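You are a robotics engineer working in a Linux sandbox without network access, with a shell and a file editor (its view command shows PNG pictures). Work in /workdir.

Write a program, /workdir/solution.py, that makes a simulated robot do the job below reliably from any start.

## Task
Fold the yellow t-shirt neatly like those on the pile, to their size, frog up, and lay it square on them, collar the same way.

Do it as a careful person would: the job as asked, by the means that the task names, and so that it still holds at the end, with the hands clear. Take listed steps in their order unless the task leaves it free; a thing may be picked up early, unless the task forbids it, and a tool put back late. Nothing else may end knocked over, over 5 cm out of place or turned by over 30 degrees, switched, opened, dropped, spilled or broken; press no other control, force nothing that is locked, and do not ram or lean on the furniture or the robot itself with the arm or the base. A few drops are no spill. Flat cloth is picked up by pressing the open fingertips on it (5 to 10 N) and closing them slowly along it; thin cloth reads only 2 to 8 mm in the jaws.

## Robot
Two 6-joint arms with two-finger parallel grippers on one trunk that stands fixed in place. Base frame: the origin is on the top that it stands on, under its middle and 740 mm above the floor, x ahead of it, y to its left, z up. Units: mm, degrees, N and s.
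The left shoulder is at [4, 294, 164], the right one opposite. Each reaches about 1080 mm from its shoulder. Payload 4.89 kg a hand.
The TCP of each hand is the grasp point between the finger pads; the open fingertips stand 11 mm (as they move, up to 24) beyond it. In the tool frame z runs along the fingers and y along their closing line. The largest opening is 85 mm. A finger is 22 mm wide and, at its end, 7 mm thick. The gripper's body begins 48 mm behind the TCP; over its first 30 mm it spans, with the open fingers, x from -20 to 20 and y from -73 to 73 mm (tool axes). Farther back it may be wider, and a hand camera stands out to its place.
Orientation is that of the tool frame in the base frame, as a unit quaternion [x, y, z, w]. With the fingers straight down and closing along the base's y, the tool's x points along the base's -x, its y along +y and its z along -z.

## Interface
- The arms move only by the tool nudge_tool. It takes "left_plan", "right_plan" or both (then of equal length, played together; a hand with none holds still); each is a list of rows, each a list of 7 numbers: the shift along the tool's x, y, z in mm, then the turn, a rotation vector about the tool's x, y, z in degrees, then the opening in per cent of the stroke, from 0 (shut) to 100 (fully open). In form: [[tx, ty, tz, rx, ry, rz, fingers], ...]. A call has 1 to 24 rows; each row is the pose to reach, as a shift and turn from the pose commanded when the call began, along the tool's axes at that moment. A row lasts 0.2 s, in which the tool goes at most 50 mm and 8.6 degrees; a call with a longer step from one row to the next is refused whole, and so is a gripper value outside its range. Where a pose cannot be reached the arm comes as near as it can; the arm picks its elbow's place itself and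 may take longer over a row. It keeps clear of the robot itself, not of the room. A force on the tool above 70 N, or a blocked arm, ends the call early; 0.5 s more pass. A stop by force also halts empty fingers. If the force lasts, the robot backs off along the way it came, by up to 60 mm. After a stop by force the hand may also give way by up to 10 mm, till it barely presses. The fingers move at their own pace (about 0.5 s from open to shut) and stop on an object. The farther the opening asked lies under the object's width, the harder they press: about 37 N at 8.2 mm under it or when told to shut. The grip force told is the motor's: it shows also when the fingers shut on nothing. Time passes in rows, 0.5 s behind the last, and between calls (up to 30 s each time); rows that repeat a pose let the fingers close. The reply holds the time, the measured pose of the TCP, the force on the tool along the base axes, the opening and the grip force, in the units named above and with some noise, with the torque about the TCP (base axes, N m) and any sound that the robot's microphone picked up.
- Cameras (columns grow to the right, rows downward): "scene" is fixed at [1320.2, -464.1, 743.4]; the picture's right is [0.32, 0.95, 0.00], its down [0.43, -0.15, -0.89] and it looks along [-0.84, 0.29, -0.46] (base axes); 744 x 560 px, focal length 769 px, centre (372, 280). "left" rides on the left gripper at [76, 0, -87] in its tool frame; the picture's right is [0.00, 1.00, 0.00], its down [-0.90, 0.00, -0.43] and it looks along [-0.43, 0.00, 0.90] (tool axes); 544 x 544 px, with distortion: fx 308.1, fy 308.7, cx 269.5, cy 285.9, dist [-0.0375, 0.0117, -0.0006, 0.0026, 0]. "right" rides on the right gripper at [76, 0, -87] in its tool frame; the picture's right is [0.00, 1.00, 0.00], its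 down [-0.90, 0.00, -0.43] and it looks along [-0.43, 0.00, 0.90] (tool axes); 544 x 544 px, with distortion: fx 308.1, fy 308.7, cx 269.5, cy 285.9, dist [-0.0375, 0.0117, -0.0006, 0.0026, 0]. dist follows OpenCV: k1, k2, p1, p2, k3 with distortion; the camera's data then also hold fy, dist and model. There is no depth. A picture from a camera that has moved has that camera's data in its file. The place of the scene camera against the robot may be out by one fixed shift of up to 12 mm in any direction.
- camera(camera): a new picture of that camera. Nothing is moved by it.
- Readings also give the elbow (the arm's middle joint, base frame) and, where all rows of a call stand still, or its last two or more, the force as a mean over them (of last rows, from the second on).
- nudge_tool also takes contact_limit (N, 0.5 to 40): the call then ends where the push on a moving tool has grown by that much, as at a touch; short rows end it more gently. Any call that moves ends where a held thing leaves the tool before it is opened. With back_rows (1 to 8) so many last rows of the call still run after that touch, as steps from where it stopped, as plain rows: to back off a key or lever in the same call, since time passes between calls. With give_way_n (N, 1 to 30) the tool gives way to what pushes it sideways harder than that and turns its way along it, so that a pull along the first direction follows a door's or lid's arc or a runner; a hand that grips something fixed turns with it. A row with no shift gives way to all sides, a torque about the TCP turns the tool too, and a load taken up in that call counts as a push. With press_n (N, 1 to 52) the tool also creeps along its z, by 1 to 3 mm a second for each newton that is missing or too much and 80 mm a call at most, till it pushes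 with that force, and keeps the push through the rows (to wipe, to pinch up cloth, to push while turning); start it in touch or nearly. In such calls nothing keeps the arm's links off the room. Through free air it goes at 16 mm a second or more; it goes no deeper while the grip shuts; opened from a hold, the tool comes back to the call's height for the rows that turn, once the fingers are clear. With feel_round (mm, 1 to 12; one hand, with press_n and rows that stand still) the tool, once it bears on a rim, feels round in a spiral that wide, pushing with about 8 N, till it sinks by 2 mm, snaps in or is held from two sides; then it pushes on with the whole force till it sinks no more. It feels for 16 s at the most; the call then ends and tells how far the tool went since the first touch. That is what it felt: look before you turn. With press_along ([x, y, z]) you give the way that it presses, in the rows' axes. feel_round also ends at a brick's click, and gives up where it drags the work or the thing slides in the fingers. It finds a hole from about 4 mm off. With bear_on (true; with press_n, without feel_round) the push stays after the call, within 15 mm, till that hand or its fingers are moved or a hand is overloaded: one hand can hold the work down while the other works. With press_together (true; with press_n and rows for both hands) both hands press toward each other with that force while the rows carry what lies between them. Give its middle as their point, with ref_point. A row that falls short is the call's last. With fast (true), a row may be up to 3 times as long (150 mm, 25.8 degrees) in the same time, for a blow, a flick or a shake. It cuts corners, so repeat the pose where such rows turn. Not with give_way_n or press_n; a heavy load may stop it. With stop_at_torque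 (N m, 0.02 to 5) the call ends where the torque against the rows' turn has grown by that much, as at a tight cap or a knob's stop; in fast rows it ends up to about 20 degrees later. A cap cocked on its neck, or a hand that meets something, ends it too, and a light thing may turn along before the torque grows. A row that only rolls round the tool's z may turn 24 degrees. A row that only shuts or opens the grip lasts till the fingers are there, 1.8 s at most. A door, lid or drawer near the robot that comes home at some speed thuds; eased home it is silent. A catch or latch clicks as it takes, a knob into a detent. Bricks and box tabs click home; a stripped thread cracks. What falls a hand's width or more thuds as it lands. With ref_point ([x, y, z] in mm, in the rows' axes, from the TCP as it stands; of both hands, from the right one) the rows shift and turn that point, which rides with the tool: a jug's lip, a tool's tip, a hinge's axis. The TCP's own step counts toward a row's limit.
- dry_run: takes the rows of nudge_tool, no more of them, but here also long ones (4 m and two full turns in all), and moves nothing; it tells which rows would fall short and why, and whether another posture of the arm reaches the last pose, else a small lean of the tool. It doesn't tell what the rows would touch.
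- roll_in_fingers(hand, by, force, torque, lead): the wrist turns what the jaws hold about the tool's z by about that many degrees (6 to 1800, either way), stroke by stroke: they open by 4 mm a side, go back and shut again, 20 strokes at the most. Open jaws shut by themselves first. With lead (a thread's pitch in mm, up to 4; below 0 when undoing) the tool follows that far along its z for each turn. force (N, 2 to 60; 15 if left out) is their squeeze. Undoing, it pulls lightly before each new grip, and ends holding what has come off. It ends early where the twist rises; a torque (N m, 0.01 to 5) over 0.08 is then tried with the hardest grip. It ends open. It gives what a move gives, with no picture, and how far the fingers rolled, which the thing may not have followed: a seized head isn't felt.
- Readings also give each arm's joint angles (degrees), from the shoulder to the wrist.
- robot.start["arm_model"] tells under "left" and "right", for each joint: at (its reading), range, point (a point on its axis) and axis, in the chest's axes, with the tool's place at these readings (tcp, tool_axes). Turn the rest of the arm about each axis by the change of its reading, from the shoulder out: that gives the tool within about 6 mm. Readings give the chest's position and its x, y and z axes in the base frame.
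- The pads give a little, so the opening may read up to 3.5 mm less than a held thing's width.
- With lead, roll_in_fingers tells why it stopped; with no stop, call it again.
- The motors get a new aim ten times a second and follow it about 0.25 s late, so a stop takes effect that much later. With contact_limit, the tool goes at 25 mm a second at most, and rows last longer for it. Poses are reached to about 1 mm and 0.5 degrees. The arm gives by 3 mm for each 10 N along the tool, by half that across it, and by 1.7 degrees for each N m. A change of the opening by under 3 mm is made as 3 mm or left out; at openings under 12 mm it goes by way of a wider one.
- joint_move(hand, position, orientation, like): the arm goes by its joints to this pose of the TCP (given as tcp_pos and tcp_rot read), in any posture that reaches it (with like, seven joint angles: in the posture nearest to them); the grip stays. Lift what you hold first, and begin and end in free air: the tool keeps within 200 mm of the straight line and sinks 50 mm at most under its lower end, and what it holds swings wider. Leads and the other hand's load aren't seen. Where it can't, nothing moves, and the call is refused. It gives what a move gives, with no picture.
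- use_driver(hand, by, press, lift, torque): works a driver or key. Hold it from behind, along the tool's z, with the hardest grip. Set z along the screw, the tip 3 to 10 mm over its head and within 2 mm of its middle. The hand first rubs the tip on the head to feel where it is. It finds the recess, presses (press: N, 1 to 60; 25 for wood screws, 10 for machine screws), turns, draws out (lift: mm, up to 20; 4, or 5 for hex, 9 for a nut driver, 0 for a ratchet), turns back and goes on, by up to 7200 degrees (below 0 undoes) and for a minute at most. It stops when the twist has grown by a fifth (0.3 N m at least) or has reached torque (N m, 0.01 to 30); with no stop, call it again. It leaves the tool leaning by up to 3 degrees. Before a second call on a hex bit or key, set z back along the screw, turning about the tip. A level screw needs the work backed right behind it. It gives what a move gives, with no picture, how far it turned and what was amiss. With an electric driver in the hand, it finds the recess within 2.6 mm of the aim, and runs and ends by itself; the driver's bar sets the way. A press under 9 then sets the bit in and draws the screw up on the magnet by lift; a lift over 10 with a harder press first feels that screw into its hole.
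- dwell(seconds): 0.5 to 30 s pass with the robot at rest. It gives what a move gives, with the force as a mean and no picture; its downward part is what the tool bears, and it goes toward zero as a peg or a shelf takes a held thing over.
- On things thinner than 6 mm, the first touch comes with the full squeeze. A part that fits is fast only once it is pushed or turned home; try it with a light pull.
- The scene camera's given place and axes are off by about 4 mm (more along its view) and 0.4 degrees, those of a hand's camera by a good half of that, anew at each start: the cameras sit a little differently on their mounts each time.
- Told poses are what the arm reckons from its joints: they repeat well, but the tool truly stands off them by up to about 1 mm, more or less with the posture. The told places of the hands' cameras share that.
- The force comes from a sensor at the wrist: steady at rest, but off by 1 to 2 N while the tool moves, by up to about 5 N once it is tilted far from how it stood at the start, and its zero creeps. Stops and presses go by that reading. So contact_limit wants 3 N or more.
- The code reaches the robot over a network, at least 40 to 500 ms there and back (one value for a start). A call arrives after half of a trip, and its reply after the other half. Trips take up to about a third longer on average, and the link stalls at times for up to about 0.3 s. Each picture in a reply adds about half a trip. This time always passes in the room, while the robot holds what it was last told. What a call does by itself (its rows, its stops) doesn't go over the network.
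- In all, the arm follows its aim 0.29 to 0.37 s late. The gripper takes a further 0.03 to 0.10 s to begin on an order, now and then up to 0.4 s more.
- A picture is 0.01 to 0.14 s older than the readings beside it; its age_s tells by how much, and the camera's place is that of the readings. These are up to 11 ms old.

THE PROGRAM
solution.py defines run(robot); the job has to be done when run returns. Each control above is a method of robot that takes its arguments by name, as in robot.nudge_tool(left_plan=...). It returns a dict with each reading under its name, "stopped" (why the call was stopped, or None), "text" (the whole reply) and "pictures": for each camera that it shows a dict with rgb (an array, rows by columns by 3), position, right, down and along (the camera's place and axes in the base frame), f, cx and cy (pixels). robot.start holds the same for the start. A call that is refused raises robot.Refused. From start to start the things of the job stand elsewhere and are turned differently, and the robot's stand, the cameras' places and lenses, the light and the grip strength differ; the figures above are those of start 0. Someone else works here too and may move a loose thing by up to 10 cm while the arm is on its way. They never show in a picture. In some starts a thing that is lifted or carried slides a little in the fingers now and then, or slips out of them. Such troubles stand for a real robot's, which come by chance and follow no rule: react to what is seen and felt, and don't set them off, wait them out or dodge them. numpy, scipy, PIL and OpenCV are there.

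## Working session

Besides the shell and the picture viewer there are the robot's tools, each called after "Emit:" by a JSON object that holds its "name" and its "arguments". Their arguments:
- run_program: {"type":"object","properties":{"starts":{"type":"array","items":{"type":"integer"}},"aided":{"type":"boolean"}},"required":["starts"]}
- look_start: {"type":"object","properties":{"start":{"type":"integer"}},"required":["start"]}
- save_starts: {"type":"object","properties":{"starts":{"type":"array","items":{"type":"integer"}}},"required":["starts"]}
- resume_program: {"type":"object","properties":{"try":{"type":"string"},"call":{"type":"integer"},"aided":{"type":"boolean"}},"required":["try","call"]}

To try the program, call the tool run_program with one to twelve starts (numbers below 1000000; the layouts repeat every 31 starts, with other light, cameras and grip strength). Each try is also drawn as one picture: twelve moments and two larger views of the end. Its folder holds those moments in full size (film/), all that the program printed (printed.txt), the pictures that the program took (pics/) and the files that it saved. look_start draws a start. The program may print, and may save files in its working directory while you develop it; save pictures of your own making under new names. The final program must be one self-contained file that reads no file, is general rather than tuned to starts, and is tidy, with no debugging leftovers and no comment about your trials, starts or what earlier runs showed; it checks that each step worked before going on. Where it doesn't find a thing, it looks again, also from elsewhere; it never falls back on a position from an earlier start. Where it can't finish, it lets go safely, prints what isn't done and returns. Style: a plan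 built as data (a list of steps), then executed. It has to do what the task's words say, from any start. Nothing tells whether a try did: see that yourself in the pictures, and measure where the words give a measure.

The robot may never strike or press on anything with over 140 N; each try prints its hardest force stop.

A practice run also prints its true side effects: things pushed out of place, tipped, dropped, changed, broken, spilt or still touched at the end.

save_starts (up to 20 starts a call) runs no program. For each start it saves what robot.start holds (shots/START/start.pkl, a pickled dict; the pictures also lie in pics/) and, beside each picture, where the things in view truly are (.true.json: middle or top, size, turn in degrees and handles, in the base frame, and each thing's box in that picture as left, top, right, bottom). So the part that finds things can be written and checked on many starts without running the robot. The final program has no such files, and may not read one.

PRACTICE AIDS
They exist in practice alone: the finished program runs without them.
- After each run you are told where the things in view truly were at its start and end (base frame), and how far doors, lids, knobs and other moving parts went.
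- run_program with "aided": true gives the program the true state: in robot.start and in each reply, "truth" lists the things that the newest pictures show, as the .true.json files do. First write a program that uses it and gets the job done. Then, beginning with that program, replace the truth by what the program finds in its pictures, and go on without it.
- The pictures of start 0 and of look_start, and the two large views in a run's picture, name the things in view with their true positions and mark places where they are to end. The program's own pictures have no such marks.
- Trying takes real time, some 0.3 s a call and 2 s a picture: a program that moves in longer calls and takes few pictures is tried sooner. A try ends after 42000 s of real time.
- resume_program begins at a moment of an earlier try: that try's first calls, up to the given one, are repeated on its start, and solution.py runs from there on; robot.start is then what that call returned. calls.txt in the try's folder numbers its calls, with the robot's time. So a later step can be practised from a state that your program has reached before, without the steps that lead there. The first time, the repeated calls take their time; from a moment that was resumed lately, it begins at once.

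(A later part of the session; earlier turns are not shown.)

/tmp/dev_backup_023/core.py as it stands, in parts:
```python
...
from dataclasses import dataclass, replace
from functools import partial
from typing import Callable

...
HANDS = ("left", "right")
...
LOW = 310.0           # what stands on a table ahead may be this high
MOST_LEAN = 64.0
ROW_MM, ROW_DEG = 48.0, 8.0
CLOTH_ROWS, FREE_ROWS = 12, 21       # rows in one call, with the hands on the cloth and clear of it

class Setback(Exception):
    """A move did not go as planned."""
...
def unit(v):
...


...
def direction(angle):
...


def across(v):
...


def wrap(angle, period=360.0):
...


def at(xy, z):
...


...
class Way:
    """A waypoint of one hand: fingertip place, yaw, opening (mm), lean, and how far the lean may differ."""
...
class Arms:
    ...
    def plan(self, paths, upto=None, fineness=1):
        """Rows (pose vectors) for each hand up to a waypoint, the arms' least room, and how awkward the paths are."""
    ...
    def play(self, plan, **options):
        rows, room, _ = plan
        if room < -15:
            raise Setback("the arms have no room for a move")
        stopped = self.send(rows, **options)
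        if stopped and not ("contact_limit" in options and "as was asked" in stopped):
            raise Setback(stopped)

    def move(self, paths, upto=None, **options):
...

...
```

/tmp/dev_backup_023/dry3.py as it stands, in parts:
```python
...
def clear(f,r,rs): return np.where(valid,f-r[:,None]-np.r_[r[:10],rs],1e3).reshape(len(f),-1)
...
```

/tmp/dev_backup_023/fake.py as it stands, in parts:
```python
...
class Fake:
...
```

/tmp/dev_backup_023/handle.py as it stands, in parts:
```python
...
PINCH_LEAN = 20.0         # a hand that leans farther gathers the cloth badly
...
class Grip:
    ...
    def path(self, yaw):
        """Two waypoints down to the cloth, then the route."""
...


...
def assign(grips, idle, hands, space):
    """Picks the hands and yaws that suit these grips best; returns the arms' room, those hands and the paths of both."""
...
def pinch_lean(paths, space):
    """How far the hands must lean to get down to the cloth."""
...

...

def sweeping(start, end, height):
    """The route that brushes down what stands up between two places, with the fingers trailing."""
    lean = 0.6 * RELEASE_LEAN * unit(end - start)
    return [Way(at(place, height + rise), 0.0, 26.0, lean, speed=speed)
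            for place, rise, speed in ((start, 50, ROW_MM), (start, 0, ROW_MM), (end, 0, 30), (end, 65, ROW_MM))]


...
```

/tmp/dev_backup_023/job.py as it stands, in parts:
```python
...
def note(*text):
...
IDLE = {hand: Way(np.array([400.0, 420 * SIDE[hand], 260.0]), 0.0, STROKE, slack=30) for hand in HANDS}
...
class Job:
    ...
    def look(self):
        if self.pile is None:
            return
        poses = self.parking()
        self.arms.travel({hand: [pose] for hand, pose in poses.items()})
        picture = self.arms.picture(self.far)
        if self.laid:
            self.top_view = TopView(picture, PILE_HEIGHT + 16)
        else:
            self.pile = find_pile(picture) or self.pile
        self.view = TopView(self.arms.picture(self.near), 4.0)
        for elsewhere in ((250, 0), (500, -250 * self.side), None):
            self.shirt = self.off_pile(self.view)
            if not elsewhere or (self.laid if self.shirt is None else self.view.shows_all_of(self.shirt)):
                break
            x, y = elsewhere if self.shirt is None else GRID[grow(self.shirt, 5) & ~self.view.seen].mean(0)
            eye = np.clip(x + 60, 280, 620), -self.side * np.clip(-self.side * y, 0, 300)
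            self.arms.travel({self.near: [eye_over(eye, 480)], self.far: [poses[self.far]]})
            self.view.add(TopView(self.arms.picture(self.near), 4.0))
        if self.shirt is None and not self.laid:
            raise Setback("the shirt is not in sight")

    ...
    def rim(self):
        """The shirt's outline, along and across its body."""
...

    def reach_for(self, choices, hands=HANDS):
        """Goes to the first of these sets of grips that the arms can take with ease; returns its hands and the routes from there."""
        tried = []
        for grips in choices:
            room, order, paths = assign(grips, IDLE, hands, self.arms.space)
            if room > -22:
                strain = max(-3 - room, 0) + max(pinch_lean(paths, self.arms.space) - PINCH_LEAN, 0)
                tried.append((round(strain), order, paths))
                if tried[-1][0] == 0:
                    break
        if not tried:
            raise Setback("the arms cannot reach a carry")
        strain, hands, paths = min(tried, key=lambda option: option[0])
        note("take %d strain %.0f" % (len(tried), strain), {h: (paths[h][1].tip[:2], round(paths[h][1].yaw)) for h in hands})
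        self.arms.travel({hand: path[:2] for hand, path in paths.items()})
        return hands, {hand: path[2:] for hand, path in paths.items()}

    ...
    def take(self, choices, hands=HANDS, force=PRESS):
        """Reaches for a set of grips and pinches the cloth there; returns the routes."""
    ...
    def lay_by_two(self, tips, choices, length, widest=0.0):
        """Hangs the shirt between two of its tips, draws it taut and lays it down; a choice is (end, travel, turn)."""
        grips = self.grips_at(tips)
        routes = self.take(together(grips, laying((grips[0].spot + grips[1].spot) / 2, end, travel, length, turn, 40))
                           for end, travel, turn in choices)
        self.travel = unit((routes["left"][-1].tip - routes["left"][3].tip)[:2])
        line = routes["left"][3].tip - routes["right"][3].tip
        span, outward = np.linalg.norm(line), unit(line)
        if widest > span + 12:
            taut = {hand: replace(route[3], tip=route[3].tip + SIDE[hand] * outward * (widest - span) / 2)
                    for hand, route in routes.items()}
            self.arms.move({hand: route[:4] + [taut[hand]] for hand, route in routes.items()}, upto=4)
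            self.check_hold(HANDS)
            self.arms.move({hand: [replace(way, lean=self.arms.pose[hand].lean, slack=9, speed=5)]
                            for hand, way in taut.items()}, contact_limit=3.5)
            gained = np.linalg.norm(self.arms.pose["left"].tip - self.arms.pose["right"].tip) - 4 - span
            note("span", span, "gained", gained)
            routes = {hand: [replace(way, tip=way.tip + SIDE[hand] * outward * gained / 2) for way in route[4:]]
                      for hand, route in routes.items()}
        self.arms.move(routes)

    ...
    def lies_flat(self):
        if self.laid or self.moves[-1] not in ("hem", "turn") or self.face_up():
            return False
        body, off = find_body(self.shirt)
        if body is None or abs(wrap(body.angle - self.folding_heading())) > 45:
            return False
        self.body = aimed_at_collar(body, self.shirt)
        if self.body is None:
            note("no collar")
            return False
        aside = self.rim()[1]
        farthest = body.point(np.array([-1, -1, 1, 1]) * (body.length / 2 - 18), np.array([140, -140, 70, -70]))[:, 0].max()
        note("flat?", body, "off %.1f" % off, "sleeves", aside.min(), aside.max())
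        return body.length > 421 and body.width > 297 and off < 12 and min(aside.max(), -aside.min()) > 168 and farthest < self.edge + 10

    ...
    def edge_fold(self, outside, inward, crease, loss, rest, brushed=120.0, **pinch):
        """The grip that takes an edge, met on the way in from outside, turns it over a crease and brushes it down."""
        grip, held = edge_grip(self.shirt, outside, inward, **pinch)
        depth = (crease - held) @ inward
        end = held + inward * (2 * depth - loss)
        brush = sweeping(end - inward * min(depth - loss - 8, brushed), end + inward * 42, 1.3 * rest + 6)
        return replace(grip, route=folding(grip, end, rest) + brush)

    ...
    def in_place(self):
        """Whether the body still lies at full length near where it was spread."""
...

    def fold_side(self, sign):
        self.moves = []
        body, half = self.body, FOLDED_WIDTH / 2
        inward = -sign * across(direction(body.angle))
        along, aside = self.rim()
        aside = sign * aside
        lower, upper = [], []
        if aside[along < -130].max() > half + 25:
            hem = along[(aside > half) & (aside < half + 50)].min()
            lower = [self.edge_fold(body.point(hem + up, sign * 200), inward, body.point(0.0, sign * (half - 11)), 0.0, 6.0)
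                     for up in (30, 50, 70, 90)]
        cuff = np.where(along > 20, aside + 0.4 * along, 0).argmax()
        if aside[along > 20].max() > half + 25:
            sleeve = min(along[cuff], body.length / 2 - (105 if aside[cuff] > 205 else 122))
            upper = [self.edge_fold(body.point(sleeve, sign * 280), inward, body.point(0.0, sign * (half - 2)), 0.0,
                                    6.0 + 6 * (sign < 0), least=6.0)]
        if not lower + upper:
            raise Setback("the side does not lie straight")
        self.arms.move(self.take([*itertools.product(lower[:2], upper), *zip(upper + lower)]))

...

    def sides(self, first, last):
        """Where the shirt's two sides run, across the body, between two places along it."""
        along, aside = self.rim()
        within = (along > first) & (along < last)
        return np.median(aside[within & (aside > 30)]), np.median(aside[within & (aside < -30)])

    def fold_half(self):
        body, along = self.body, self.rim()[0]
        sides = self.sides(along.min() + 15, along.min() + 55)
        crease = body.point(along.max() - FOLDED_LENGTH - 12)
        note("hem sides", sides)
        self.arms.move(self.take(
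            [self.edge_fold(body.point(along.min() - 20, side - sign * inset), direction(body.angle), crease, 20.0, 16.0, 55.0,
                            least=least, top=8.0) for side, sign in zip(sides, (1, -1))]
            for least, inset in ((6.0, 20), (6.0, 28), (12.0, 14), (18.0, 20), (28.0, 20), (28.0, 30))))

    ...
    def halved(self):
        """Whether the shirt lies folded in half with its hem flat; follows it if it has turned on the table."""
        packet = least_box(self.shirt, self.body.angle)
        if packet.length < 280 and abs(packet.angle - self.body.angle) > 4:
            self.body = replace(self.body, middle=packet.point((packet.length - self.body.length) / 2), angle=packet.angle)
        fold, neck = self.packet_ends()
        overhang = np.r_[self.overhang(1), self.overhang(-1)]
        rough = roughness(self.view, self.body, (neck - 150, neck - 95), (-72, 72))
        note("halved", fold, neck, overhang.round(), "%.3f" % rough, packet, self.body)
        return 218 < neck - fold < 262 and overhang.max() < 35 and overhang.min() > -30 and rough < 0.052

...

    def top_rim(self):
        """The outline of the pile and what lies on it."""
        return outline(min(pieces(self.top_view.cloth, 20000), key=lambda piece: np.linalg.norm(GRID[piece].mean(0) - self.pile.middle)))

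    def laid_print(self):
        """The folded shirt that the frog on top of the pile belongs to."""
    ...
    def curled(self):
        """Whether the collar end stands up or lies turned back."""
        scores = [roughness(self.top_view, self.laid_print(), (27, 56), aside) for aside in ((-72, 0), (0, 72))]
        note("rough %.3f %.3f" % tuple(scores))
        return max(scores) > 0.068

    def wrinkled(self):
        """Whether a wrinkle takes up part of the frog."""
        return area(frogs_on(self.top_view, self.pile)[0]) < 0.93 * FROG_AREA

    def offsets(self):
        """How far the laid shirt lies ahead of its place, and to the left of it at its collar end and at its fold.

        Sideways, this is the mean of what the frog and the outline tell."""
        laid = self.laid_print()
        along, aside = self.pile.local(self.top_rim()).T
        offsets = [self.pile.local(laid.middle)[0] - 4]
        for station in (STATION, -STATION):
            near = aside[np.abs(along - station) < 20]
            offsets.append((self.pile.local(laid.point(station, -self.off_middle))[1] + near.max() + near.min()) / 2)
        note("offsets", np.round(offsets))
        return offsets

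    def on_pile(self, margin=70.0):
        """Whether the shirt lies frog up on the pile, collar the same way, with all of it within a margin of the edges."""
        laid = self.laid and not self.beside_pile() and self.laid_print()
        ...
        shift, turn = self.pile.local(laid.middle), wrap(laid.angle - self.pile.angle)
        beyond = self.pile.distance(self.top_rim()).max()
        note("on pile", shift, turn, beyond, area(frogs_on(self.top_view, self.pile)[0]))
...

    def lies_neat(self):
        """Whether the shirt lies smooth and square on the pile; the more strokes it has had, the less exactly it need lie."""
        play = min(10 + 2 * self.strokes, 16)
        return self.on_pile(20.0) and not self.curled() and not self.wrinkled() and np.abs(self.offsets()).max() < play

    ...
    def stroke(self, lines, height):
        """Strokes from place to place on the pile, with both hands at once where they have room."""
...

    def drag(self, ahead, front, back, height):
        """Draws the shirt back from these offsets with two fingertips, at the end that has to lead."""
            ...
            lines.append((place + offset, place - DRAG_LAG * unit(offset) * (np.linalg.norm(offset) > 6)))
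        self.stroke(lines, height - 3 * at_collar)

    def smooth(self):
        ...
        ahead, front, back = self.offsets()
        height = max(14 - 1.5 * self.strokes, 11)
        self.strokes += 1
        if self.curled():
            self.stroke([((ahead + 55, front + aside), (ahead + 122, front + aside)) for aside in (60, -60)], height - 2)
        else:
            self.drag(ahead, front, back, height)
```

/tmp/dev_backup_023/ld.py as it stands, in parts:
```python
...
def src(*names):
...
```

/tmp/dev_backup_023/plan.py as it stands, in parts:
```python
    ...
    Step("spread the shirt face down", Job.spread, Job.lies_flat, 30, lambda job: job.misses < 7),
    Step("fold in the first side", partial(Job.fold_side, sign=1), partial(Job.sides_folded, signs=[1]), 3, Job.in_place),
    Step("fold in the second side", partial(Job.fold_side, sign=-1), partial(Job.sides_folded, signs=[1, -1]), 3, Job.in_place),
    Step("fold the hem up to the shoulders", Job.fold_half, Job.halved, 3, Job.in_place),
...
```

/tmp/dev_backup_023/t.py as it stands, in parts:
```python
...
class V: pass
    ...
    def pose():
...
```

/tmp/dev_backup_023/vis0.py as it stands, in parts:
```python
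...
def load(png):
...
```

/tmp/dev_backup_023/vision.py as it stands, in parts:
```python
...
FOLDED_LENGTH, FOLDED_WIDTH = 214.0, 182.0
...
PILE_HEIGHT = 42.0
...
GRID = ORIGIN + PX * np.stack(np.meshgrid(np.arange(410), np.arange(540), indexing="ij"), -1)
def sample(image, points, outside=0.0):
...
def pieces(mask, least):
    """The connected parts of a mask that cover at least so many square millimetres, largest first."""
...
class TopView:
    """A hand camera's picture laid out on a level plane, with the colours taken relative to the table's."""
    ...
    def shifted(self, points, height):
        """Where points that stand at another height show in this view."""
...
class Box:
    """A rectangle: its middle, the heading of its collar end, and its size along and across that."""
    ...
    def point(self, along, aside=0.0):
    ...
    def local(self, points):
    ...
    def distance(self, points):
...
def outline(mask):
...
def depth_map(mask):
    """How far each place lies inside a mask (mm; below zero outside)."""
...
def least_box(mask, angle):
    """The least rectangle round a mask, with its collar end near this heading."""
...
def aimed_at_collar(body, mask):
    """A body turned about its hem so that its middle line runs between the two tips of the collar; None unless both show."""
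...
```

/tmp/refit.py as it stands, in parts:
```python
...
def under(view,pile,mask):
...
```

View /workdir/view/a.png

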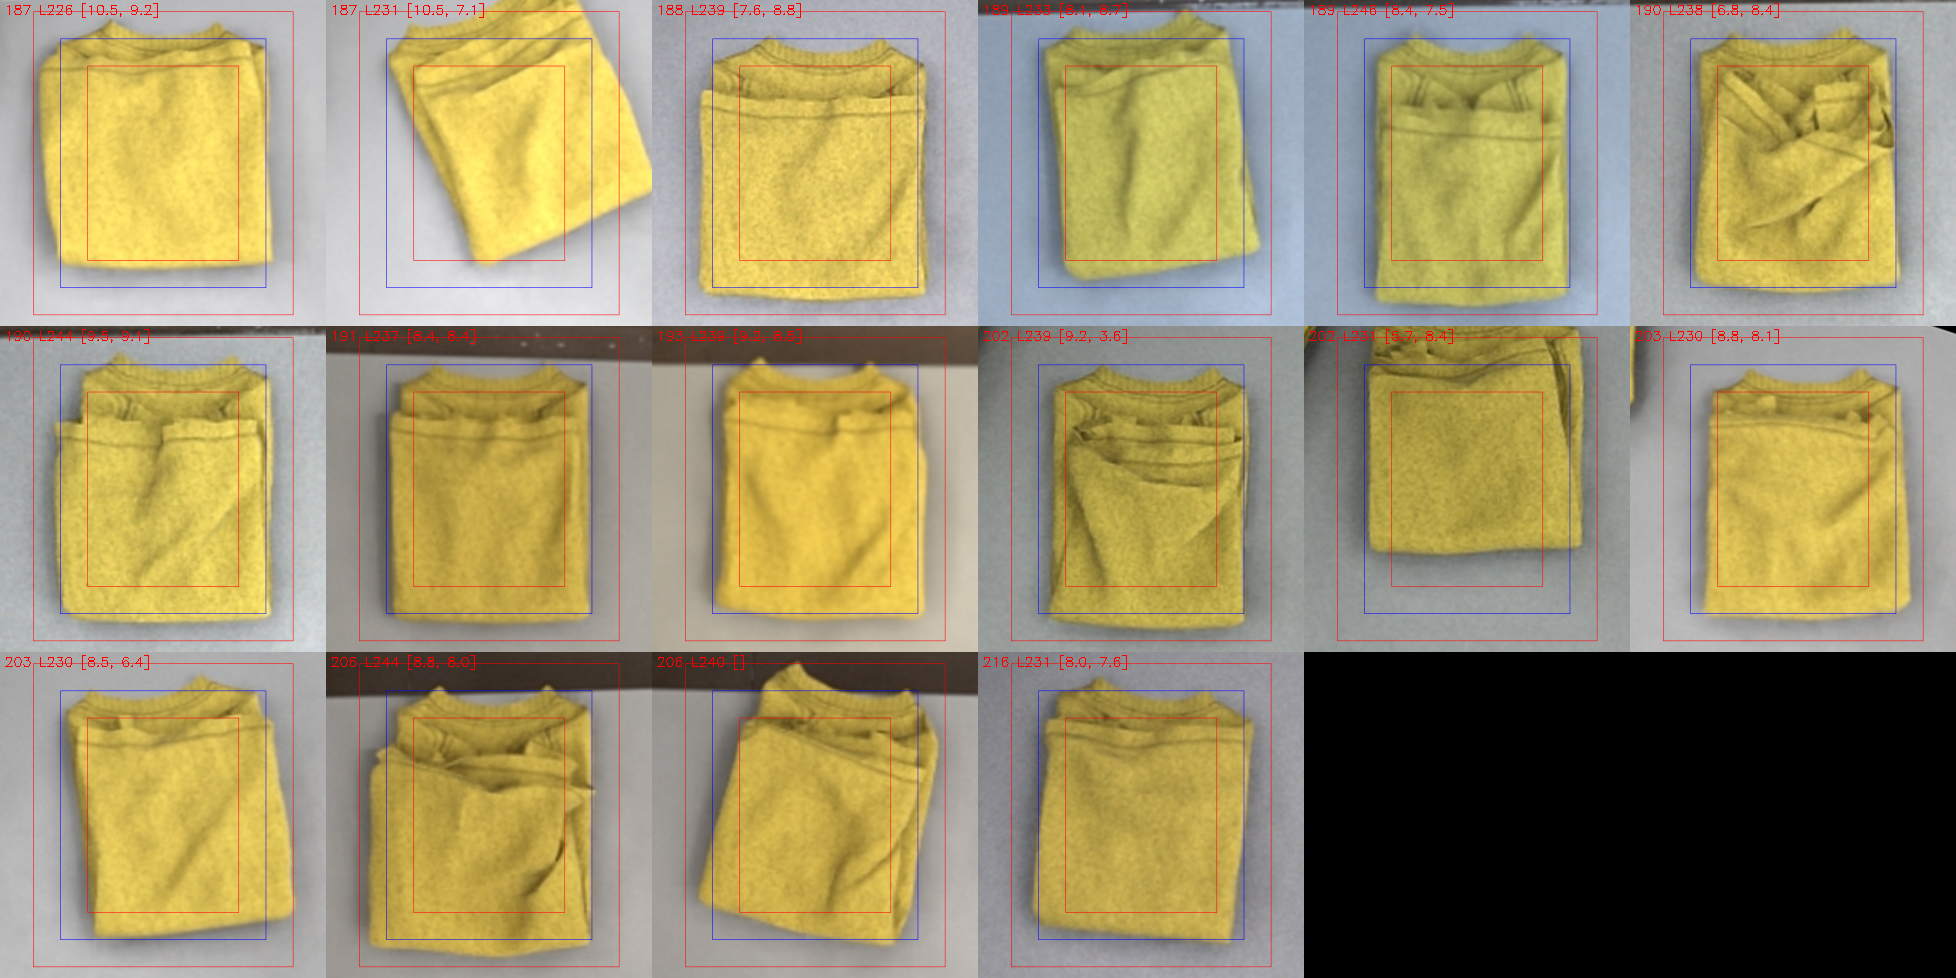

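```bash
cd /workdir; grep -h -A1 "^halved" runs/023*/log.txt | grep -oE " 0\.0[0-9]{2} " | sort | tr '\n' ' '; echo; python3 - <<'E'
import re
def sub(f,a,b):
    t=open(f).read(); assert t.count(a)==1,(f,a,t.count(a)); open(f,'w').write(t.replace(a,b))
J='dev/job.py'; H='dev/handle.py'
# --- reach
sub(J,'''    def reach_for(self, choices, hands=HANDS):
        """Goes to the first of these sets of grips that the arms can take with ease; returns its hands and the routes from there."""
        tried = []
        for grips in choices:
            room, order, paths = assign(grips, IDLE, hands, self.arms.space)
            if room > -22:
                strain = max(-3 - room, 0) + max(pinch_lean(paths, self.arms.space) - PINCH_LEAN, 0)
                tried.append((round(strain), order, paths))
                if tried[-1][0] == 0:
                    break
        if not tried:
            raise Setback("the arms cannot reach a carry")
        strain, hands, paths = min(tried, key=lambda option: option[0])
        note("take %d strain %.0f" % (len(tried), strain), {h: (paths[h][1].tip[:2], round(paths[h][1].yaw)) for h in hands})
''','''    def easiest(self, choices, hands=HANDS):
        """The first of these sets of grips that the arms can take with ease, or else the best: its strain, hands and paths."""
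        best = np.inf, (), {}
        for grips in choices:
            room, order, paths = assign(grips, IDLE, hands, self.arms.space)
            if room > -22:
                strain = round(max(-3 - room, 0) + max(pinch_lean(paths, self.arms.space) - PINCH_LEAN, 0))
                note("choice strain", strain)
                best = min(best, (strain, order, paths), key=lambda option: option[0])
                if strain == 0:
                    break
        return best

    def reach_for(self, choices, hands=HANDS):
        """Goes to the easiest of these sets of grips; returns its hands and the routes from there."""
        _, hands, paths = self.easiest(choices, hands)
        if not hands:
            raise Setback("the arms cannot reach a carry")
        note("take", {h: (paths[h][1].tip[:2], round(paths[h][1].yaw)) for h in hands})
''')
# --- stretch only where there is room
sub(J,'''            self.arms.move({hand: [replace(way, lean=self.arms.pose[hand].lean, slack=9, speed=5)]
                            for hand, way in taut.items()}, contact_limit=3.5)
''','''            stretch = self.arms.plan({hand: [replace(way, lean=self.arms.pose[hand].lean, slack=9, speed=5)]
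                                      for hand, way in taut.items()})
            if stretch[1] > LEAST_ROOM:
                self.arms.play(stretch, contact_limit=3.5)
''')
sub('dev/core.py','        if room < -15:\n','        if room < LEAST_ROOM:\n')
sub('dev/core.py','MOST_LEAN = 64.0\n','MOST_LEAN = 64.0\nLEAST_ROOM = -15.0    # the arm model errs on the safe side by about this much\n')
sub(J,'min(aside.max(), -aside.min()) > 168','min(aside.max(), -aside.min()) > 175')
sub(J,'        depth = (crease - held) @ inward\n','        depth = max((crease - held) @ inward, 12.0)\n')
# --- side folds
t=open(J).read(); a=t.index('    def fold_side(self, sign):'); b=t.index('    def sides(self, first, last):')
t=t[:a]+'''    def side_grips(self, sign, eased=(0.0, 0.0)):
        """The grips that fold a side in near the hem and those that do so at the sleeve, where it still stands out."""
        body, half = self.body, FOLDED_WIDTH / 2
        inward = -sign * across(direction(body.angle))
        along, aside = self.rim()
        out = sign * aside - half
        lower, upper = [], []
        if out[along < -130].max() > 25:
            hem = along[(out > 0) & (out < 50)].min()
            lower = [self.edge_fold(body.point(hem + up, sign * 200), inward, body.point(0.0, sign * (half - 11 + eased[0])), 0.0, 6.0)
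                     for up in (30, 50, 70) if out[np.abs(along - hem - up) < 8].max() > 25]
        if out[along > 20].max() > 25:
            cuff = np.where(along > 20, out + 0.4 * along, 0).argmax()
            sleeve = min(along[cuff], body.length / 2 - (105 if out[cuff] > 114 else 122))
            upper = [self.edge_fold(body.point(sleeve, sign * 280), inward, body.point(0.0, sign * (half - 2 + eased[1])), 0.0,
                                    6.0 + 6 * (sign < 0), least=6.0)]
        return lower, upper

    def fold_in(self, lower, upper):
        """Folds a side in with both hands, or else part by part."""
        self.moves = []
        self.arms.move(self.take([*itertools.product(lower, upper), *zip(upper + lower)]))

    def fold_first_side(self):
        """Folds in the side by the pile, and draws the shirt that way if its other side lies too near the robot."""
        lower, upper = self.side_grips(1)
        free_lower, free_upper = self.side_grips(-1)
        if lower and upper and self.easiest(itertools.product(free_lower[:1], free_upper))[0] > 0:
            note("PULL")
            shift = 50 * across(direction(self.body.angle))
            lower, upper = ([drawing(grip, shift) for grip in grips] for grips in (lower, upper))
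        self.fold_in(lower, upper)

    def fold_second_side(self):
        """Folds in the free side, making up for part of what the first side lies too far in or out."""
        first = np.clip(self.overhang(1), -16, 16)
        self.fold_in(*self.side_grips(-1, (-0.6 * first[:6].mean(), -0.6 * first[-8:].mean())))

    def side_is_in(self, sign):
        overhang = self.overhang(sign)
        note("profile", sign, overhang.round())
        return self.in_place() and overhang.max() < 28 and overhang.min() > -30

    def first_side_folded(self):
        """Whether the side by the pile is in; follows the shirt if it has moved sideways."""
        moved = self.sides(-190, -120)[1] + self.body.width / 2
        note("moved", moved)
        if abs(moved) > 15:
            body = replace(self.body, middle=self.body.point(0.0, moved))
            self.body = aimed_at_collar(body, self.shirt) or body
        return self.side_is_in(1)

    def both_sides_folded(self):
        return self.side_is_in(1) and self.side_is_in(-1)

'''+t[b:]
open(J,'w').write(t)
sub(H,'''def sweeping(start''','''def drawing(grip, shift):
    """A folding grip that first draws the whole shirt along by a shift; the lift itself takes up part of that."""
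    lifted = Way(at(grip.spot + shift - 20 * unit(shift), 60), 0.0, 0.0, grip.lean, speed=20)
    return replace(grip, route=[lifted] + [replace(way, tip=way.tip + at(shift, 0)) for way in grip.route[1:]])


def sweeping(start''')
sub('dev/plan.py','partial(Job.fold_side, sign=1), partial(Job.sides_folded, signs=[1])','Job.fold_first_side, Job.first_side_folded')
sub('dev/plan.py','partial(Job.fold_side, sign=-1), partial(Job.sides_folded, signs=[1, -1])','Job.fold_second_side, Job.both_sides_folded')
sub('dev/core.py','from functools import partial\n','')
# --- half fold
sub(J,'along.max() - FOLDED_LENGTH - 12)','along.max() - FOLDED_LENGTH - 16)')
sub(J,'''        overhang = np.r_[self.overhang(1), self.overhang(-1)]
''','''        widths = FOLDED_WIDTH + self.overhang(1) + self.overhang(-1)
''')
sub(J,'overhang.round(), "%.3f" % rough, packet, self.body)','widths.round(), "%.3f" % rough, packet, self.body)')
sub(J,'''        return 218 < neck - fold < 262 and overhang.max() < 35 and overhang.min() > -30 and rough < 0.052''',
'''        return 222 < neck - fold < 262 and widths.max() < 210 and np.median(widths) > 166 and rough < 0.04''')
# --- on the pile
sub(J,'''    def top_rim(self):
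        """The outline of the pile and what lies on it."""
        return outline(min(pieces(self.top_view.cloth, 20000), key=lambda piece: np.linalg.norm(GRID[piece].mean(0) - self.pile.middle)))
''','''    def stack(self):
        """The pile with what lies on it."""
        return min(pieces(self.top_view.cloth, 20000), key=lambda piece: np.linalg.norm(GRID[piece].mean(0) - self.pile.middle))

    def follow_pile(self):
        """Takes the pile to have slid along under the shirt if bare table shows where it stood."""
        stack = self.stack()
        marks = self.pile.point(np.array([80, 80, -100, -100, -80, -80]), np.array([87, -87, 70, -70, 87, -87]))
        bare = -sample(depth_map(stack), self.top_view.shifted(marks, PILE_HEIGHT - 8)).min()
        note("bare", bare)
        if bare > 6:
            box = least_box(stack, self.pile.angle)
            self.pile = replace(self.pile, middle=box.middle, angle=box.angle)
''')
sub(J,'self.pile.local(self.top_rim()).T','self.pile.local(outline(self.stack())).T')
sub(J,'self.pile.distance(self.top_rim()).max()','self.pile.distance(outline(self.stack())).max()')
sub(J,'''            self.top_view = TopView(picture, PILE_HEIGHT + 16)
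''','''            self.top_view = TopView(picture, PILE_HEIGHT + 16)
            if self.laid_print():
                self.follow_pile()
''')
sub(J,'(27, 56), aside)','(27, 80), aside)')
sub(J,'max(scores) > 0.068','max(scores) > 0.08')
sub(J,'''    def wrinkled(self):''','''    def drooping(self):
        """Whether the collar hangs over the pile's edge or is tucked under."""
        along, aside = self.laid_print().local(outline(self.stack())).T
        return along[np.abs(aside) < 75].max() < 94

    def wrinkled(self):''')
sub(J,'''        return self.on_pile(20.0) and not self.curled() and not self.wrinkled() and np.abs(self.offsets()).max() < play''',
'''        return (self.on_pile(20.0) and not (self.curled() or self.drooping() or self.wrinkled())
                and np.abs(self.offsets()).max() < play)''')
sub(J,'def drag(self, ahead, front, back, height):','def drag(self, ahead, front, back):')
sub(J,'self.stroke(lines, height - 3 * at_collar)','self.stroke(lines, 11 if at_collar else 14)')
sub(J,'''        height = max(14 - 1.5 * self.strokes, 11)
        self.strokes += 1
''','''        self.strokes += 1
''')
sub(J,'for aside in (60, -60)], height - 2)','for aside in (60, -60)],\n                        12 if self.strokes == 1 else 9)')
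sub(J,'self.drag(ahead, front, back, height)','self.drag(ahead, front, back)')
E
cat > /tmp/fp.py <<'E'
import sys; sys.path.insert(0,'/workdir/dev')
from fake import *
import pickle
np.set_printoptions(precision=0,suppress=True,linewidth=200)
S=src('core.py','vision.py','handle.py','job.py')
out=[]; S.note=lambda *a: out.append(a)
last=None
for d,g,(m,a),T in pickle.load(open('/tmp/laidstates.pkl','rb')):
    j=S.Job(Fake(0)); p=j.pile=S.Box(m,a,214,182); j.top_view=S.TopView(load(g),58.); j.laid=True; out.clear()
    if not j.laid_print(): continue
    j.follow_pile(); bare=out[0][1]
    tr=' '.join(str(np.r_[p.local(np.array(t[:2])),S.wrap(t[2]+90-a)]) for t in T.get('pile') or [])
    j.strokes=3
    if bare>0 or '-a' in sys.argv: print(d[5:8]+'/'+d.split('start')[1]+'/'+g.split('/')[-1][:3],'bare %.0f'%bare,'fit',np.r_[p.local(j.pile.middle),j.pile.angle-a],'true',tr,'neat',j.lies_neat(),np.round(j.offsets()),'curl',j.curled(),'droop',j.drooping())
E
python3 /tmp/fp.py
```

```text
 0.012   0.014   0.016   0.017   0.018   0.018   0.018   0.018   0.019   0.025   0.027   0.028   0.031   0.032   0.041   0.054  
018/65/089 bare 28 fit [31.  4. -1.] true  neat True [-13.  -0.  -1.] curl False droop False
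018/65/092 bare 28 fit [31.  4. -1.] true  neat True [-13.   0.  -1.] curl False droop False
018/69/134 bare 16 fit [22. -8.  5.] true  neat False [15.  7.  4.] curl True droop True
018/69/137 bare 16 fit [21. -8.  5.] true  neat False [15.  9.  4.] curl True droop True
018/75/078 bare 2 fit [0. 0. 0.] true  neat False [-6.  1. 12.] curl True droop False
018/75/083 bare 2 fit [0. 0. 0.] true  neat False [-6. -2. 12.] curl True droop False
018/75/089 bare 2 fit [0. 0. 0.] true  neat False [ 0. -6. 10.] curl True droop False
018/75/095 bare 3 fit [0. 0. 0.] true  neat False [ 6. -7. 10.] curl False droop False
018/75/098 bare 2 fit [0. 0. 0.] true  neat True [ 6. -7. 10.] curl False droop False
018/82/096 bare 3 fit [0. 0. 0.] true  neat False [-18.  14.  21.] curl True droop False
019/109/091 bare 0 fit [0. 0. 0.] true  neat False [-25.  12. -20.] curl False droop False
019/109/097 bare 7 fit [22.  3.  5.] true  neat False [-24.  -3.  -1.] curl False droop False
019/109/102 bare 7 fit [23. -2.  1.] true  neat True [-11.   7.  -1.] curl False droop False
019/109/106 bare 7 fit [23. -2.  1.] true  neat True [-11.   7.  -1.] curl False droop False
019/96/076 bare 3 fit [0. 0. 0.] true  neat False [-3. 12. 16.] curl True droop False
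019/96/082 bare 4 fit [0. 0. 0.] true  neat False [63. 14. 26.] curl False droop True
019/96/085 bare 3 fit [0. 0. 0.] true  neat False [63. 14. 26.] curl False droop True
019/98/088 bare 1 fit [0. 0. 0.] true  neat False [ -1. -10. -10.] curl True droop False
019/98/094 bare 3 fit [0. 0. 0.] true  neat False [62. -9. -6.] curl False droop True
019/98/097 bare 3 fit [0. 0. 0.] true  neat False [ 61. -10.  -6.] curl False droop True
020/127/105 bare 3 fit [0. 0. 0.] true [ 3.  1. -1.] [ 0. -5. -3.] neat False [ 2.  4. 17.] curl False droop False
020/128/103 bare 2 fit [0. 0. 0.] true [2. 2. 1.] [-1. -6. -2.] neat True [-3.  2. -6.] curl False droop False
020/128/109 bare 2 fit [0. 0. 0.] true [2. 2. 1.] [-1. -6. -2.] neat True [-1. -5. -8.] curl False droop False
020/130/092 bare 2 fit [0. 0. 0.] true [3. 4. 0.] [ 3. -5. -2.] neat False [  4.  -4. -13.] curl False droop False
020/130/098 bare 2 fit [0. 0. 0.] true [3. 4. 0.] [ 3. -5. -2.] neat False [ 1. -6. -4.] curl False droop False
020/130/104 bare 12 fit [  3. -10.   6.] true [ 3. -4.  2.] [  2. -13.   0.] neat False [-6. -8. -4.] curl False droop False
020/130/110 bare 12 fit [  2. -10.   6.] true [ 3. -4.  2.] [  2. -13.   0.] neat False [ -6. -10.  -4.] curl False droop False
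020/146/117 bare 3 fit [0. 0. 0.] true [ 4.  0. -1.] [-2. -5. -4.] neat False [ 11. -15.   8.] curl True droop False
020/146/123 bare 3 fit [0. 0. 0.] true [ 4.  0. -1.] [-2. -5. -4.] neat False [  1. -22.   4.] curl True droop False
020/146/131 bare 3 fit [0. 0. 0.] true [ 4.  0. -1.] [-2. -5. -4.] neat False [  4. -21.   5.] curl False droop False
020/146/141 bare 3 fit [0. 0. 0.] true [ 4.  0. -1.] [-2. -5. -4.] neat False [  1. -21.   1.] curl False droop False
020/146/156 bare 3 fit [0. 0. 0.] true [-1. -3. -3.] [-7. -9. -6.] neat False [ -3. -30.  -4.] curl False droop False
022/156/164 bare 0 fit [0. 0. 0.] true [0. 6. 2.] neat True [ 14.   4. -13.] curl False droop False
022/158/095 bare 3 fit [0. 0. 0.] true [ 4.  1. -1.] [ 1. -6. -3.] neat False [60. 39. 24.] curl False droop True
022/158/101 bare 14 fit [-13.  -2.   2.] true [-25. -12.  -2.] [-29. -17.  -5.] neat False [26. 10.  5.] curl False droop True
022/158/107 bare 13 fit [-15.  -3.   1.] true [-25. -12.  -2.] [-29. -17.  -5.] neat False [21.  6.  5.] curl False droop True
022/158/113 bare 13 fit [-16.  -3.   2.] true [-25. -12.  -2.] [-29. -17.  -5.] neat False [21.  4.  5.] curl False droop True
022/172/100 bare 3 fit [0. 0. 0.] true [0. 7. 2.] [2. 5. 0.] neat True [ 6.  7. 16.] curl False droop False
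022/172/106 bare 0 fit [0. 0. 0.] true [0. 7. 2.] [2. 5. 0.] neat True [-1. -4.  4.] curl False droop False
022/176/146 bare 1 fit [0. 0. 0.] true [4. 2. 0.] [-1. -4. -3.] neat False [ 12. -12. -19.] curl False droop False
022/185/118 bare 3 fit [0. 0. 0.] true [-0.  5.  1.] [ 0. -3. -2.] neat False [ 16.   6. -18.] curl False droop False
023/187/230 bare 1 fit [0. 0. 0.] true [-1.  4.  1.] neat False [15. -7. -9.] curl False droop False
023/189/103 bare 2 fit [0. 0. 0.] true [5. 4. 1.] [ 1. -3. -1.] neat True [-8.  2. 12.] curl False droop False
023/189/109 bare 2 fit [0. 0. 0.] true [5. 4. 1.] [ 1. -3. -1.] neat True [-6.  2. 12.] curl False droop False
023/189/115 bare 2 fit [0. 0. 0.] true [6. 2. 2.] [ 4. -5.  0.] neat True [2. 2. 7.] curl False droop False
023/191/113 bare 2 fit [0. 0. 0.] true [ 3.  4. -1.] [ 5. -5. -4.] neat True [ -7.  -0. -13.] curl False droop False
023/191/119 bare 2 fit [0. 0. 0.] true [ 3.  4. -1.] [ 5. -5. -4.] neat True [ -5.  -1. -13.] curl False droop False
023/203/104 bare 21 fit [ 26.   2. -11.] true [22. 17. -8.] [ 22.  11. -10.] neat True [-5. 11.  2.] curl False droop False
023/203/110 bare 13 fit [20. -0. -6.] true [22. 17. -8.] [ 22.  11. -10.] neat True [-15.  -4.  -5.] curl False droop False
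023/203/116 bare 10 fit [19. -0. -4.] true [22. 17. -8.] [ 22.  11. -10.] neat False [-17.  -6.  -5.] curl False droop False
023/203/122 bare 5 fit [0. 0. 0.] true [19. 22. -4.] [20. 19. -6.] neat True [1. 4. 3.] curl False droop False
023/203/220 bare 0 fit [0. 0. 0.] true [-0.  7.  1.] [ 1.  4. -1.] neat False [-24. -26. -13.] curl False droop False
023/203/230 bare 7 fit [3. 7. 6.] true [-3. 20.  9.] [-1. 16.  7.] neat True [ -2. -11.  -4.] curl False droop False
023/216/139 bare 1 fit [0. 0. 0.] true [ 8. -1. -1.] [ 9. -8. -3.] neat True [-5.  1. -3.] curl False droop False
```

```bash
cd /workdir && ls -la && wc -l dev/*.py && cat mk.sh
```

```text
total 112
drwxr-xr-x   8 agent agent  4096 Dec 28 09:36 .
drwxr-xr-x  22 root  root   4096 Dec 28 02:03 ..
drwxr-xr-x   2 agent agent  4096 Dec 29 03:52 dev
-rwxr-xr-x   1 agent agent    55 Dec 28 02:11 mk.sh
-rw-r--r--   1 agent agent   762 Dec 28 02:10 montage.py
drwxr-xr-x   2 agent agent  4096 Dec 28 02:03 pics
drwxr-xr-x 141 agent agent  4096 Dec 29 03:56 runs
drwxr-xr-x  35 agent agent  4096 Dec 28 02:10 shots
-rw-r--r--   1 agent agent 72611 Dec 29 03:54 solution.py
drwxr-xr-x   3 agent agent  4096 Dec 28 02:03 start0
drwxr-xr-x   2 agent agent  4096 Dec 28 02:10 view
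    21 dev/body.py
    13 dev/brief.py
    18 dev/collar.py
   376 dev/core.py
    12 dev/crop.py
    26 dev/devwrap.py
    25 dev/dry.py
    35 dev/dry2.py
    34 dev/dry3.py
    24 dev/dry4.py
    20 dev/dry5.py
    15 dev/e1.py
    32 dev/e2.py
    42 dev/e3.py
    28 dev/e4.py
    49 dev/e5.py
    14 dev/e6.py
    10 dev/e7.py
    21 dev/ends.py
    36 dev/fake.py
    34 dev/gate.py
    26 dev/grips.py
   133 dev/handle.py
   573 dev/job.py
   275 dev/job8.py
     1 dev/keys.py
    19 dev/kin.py
    26 dev/laid.py
     9 dev/ld.py
    65 dev/lib0.py
    11 dev/main.py
    11 dev/main_plain.py
    21 dev/main_redo.py
    25 dev/masks.py
    15 dev/neck.py
    25 dev/neck2.py
    18 dev/nudge.py
    19 dev/onpile.py
    25 dev/packets.py
    25 dev/pk.py
    70 dev/plan.py
    33 dev/r1.py
    29 dev/r2.py
     7 dev/r3.py
    33 dev/rx.py
    44 dev/seq.py
    21 dev/show.py
    21 dev/side26.py
    16 dev/smoke.py
    29 dev/states.py
    20 dev/steps.py
    80 dev/t.py
    32 dev/tr.py
    15 dev/vis0.py
   304 dev/vision.py
    12 dev/why.py
    39 dev/wrinkle.py
     9 dev/zoom.py
  3021 total
#!/bin/bash
cd /workdir/dev; cat "$@" > ../solution.py
```

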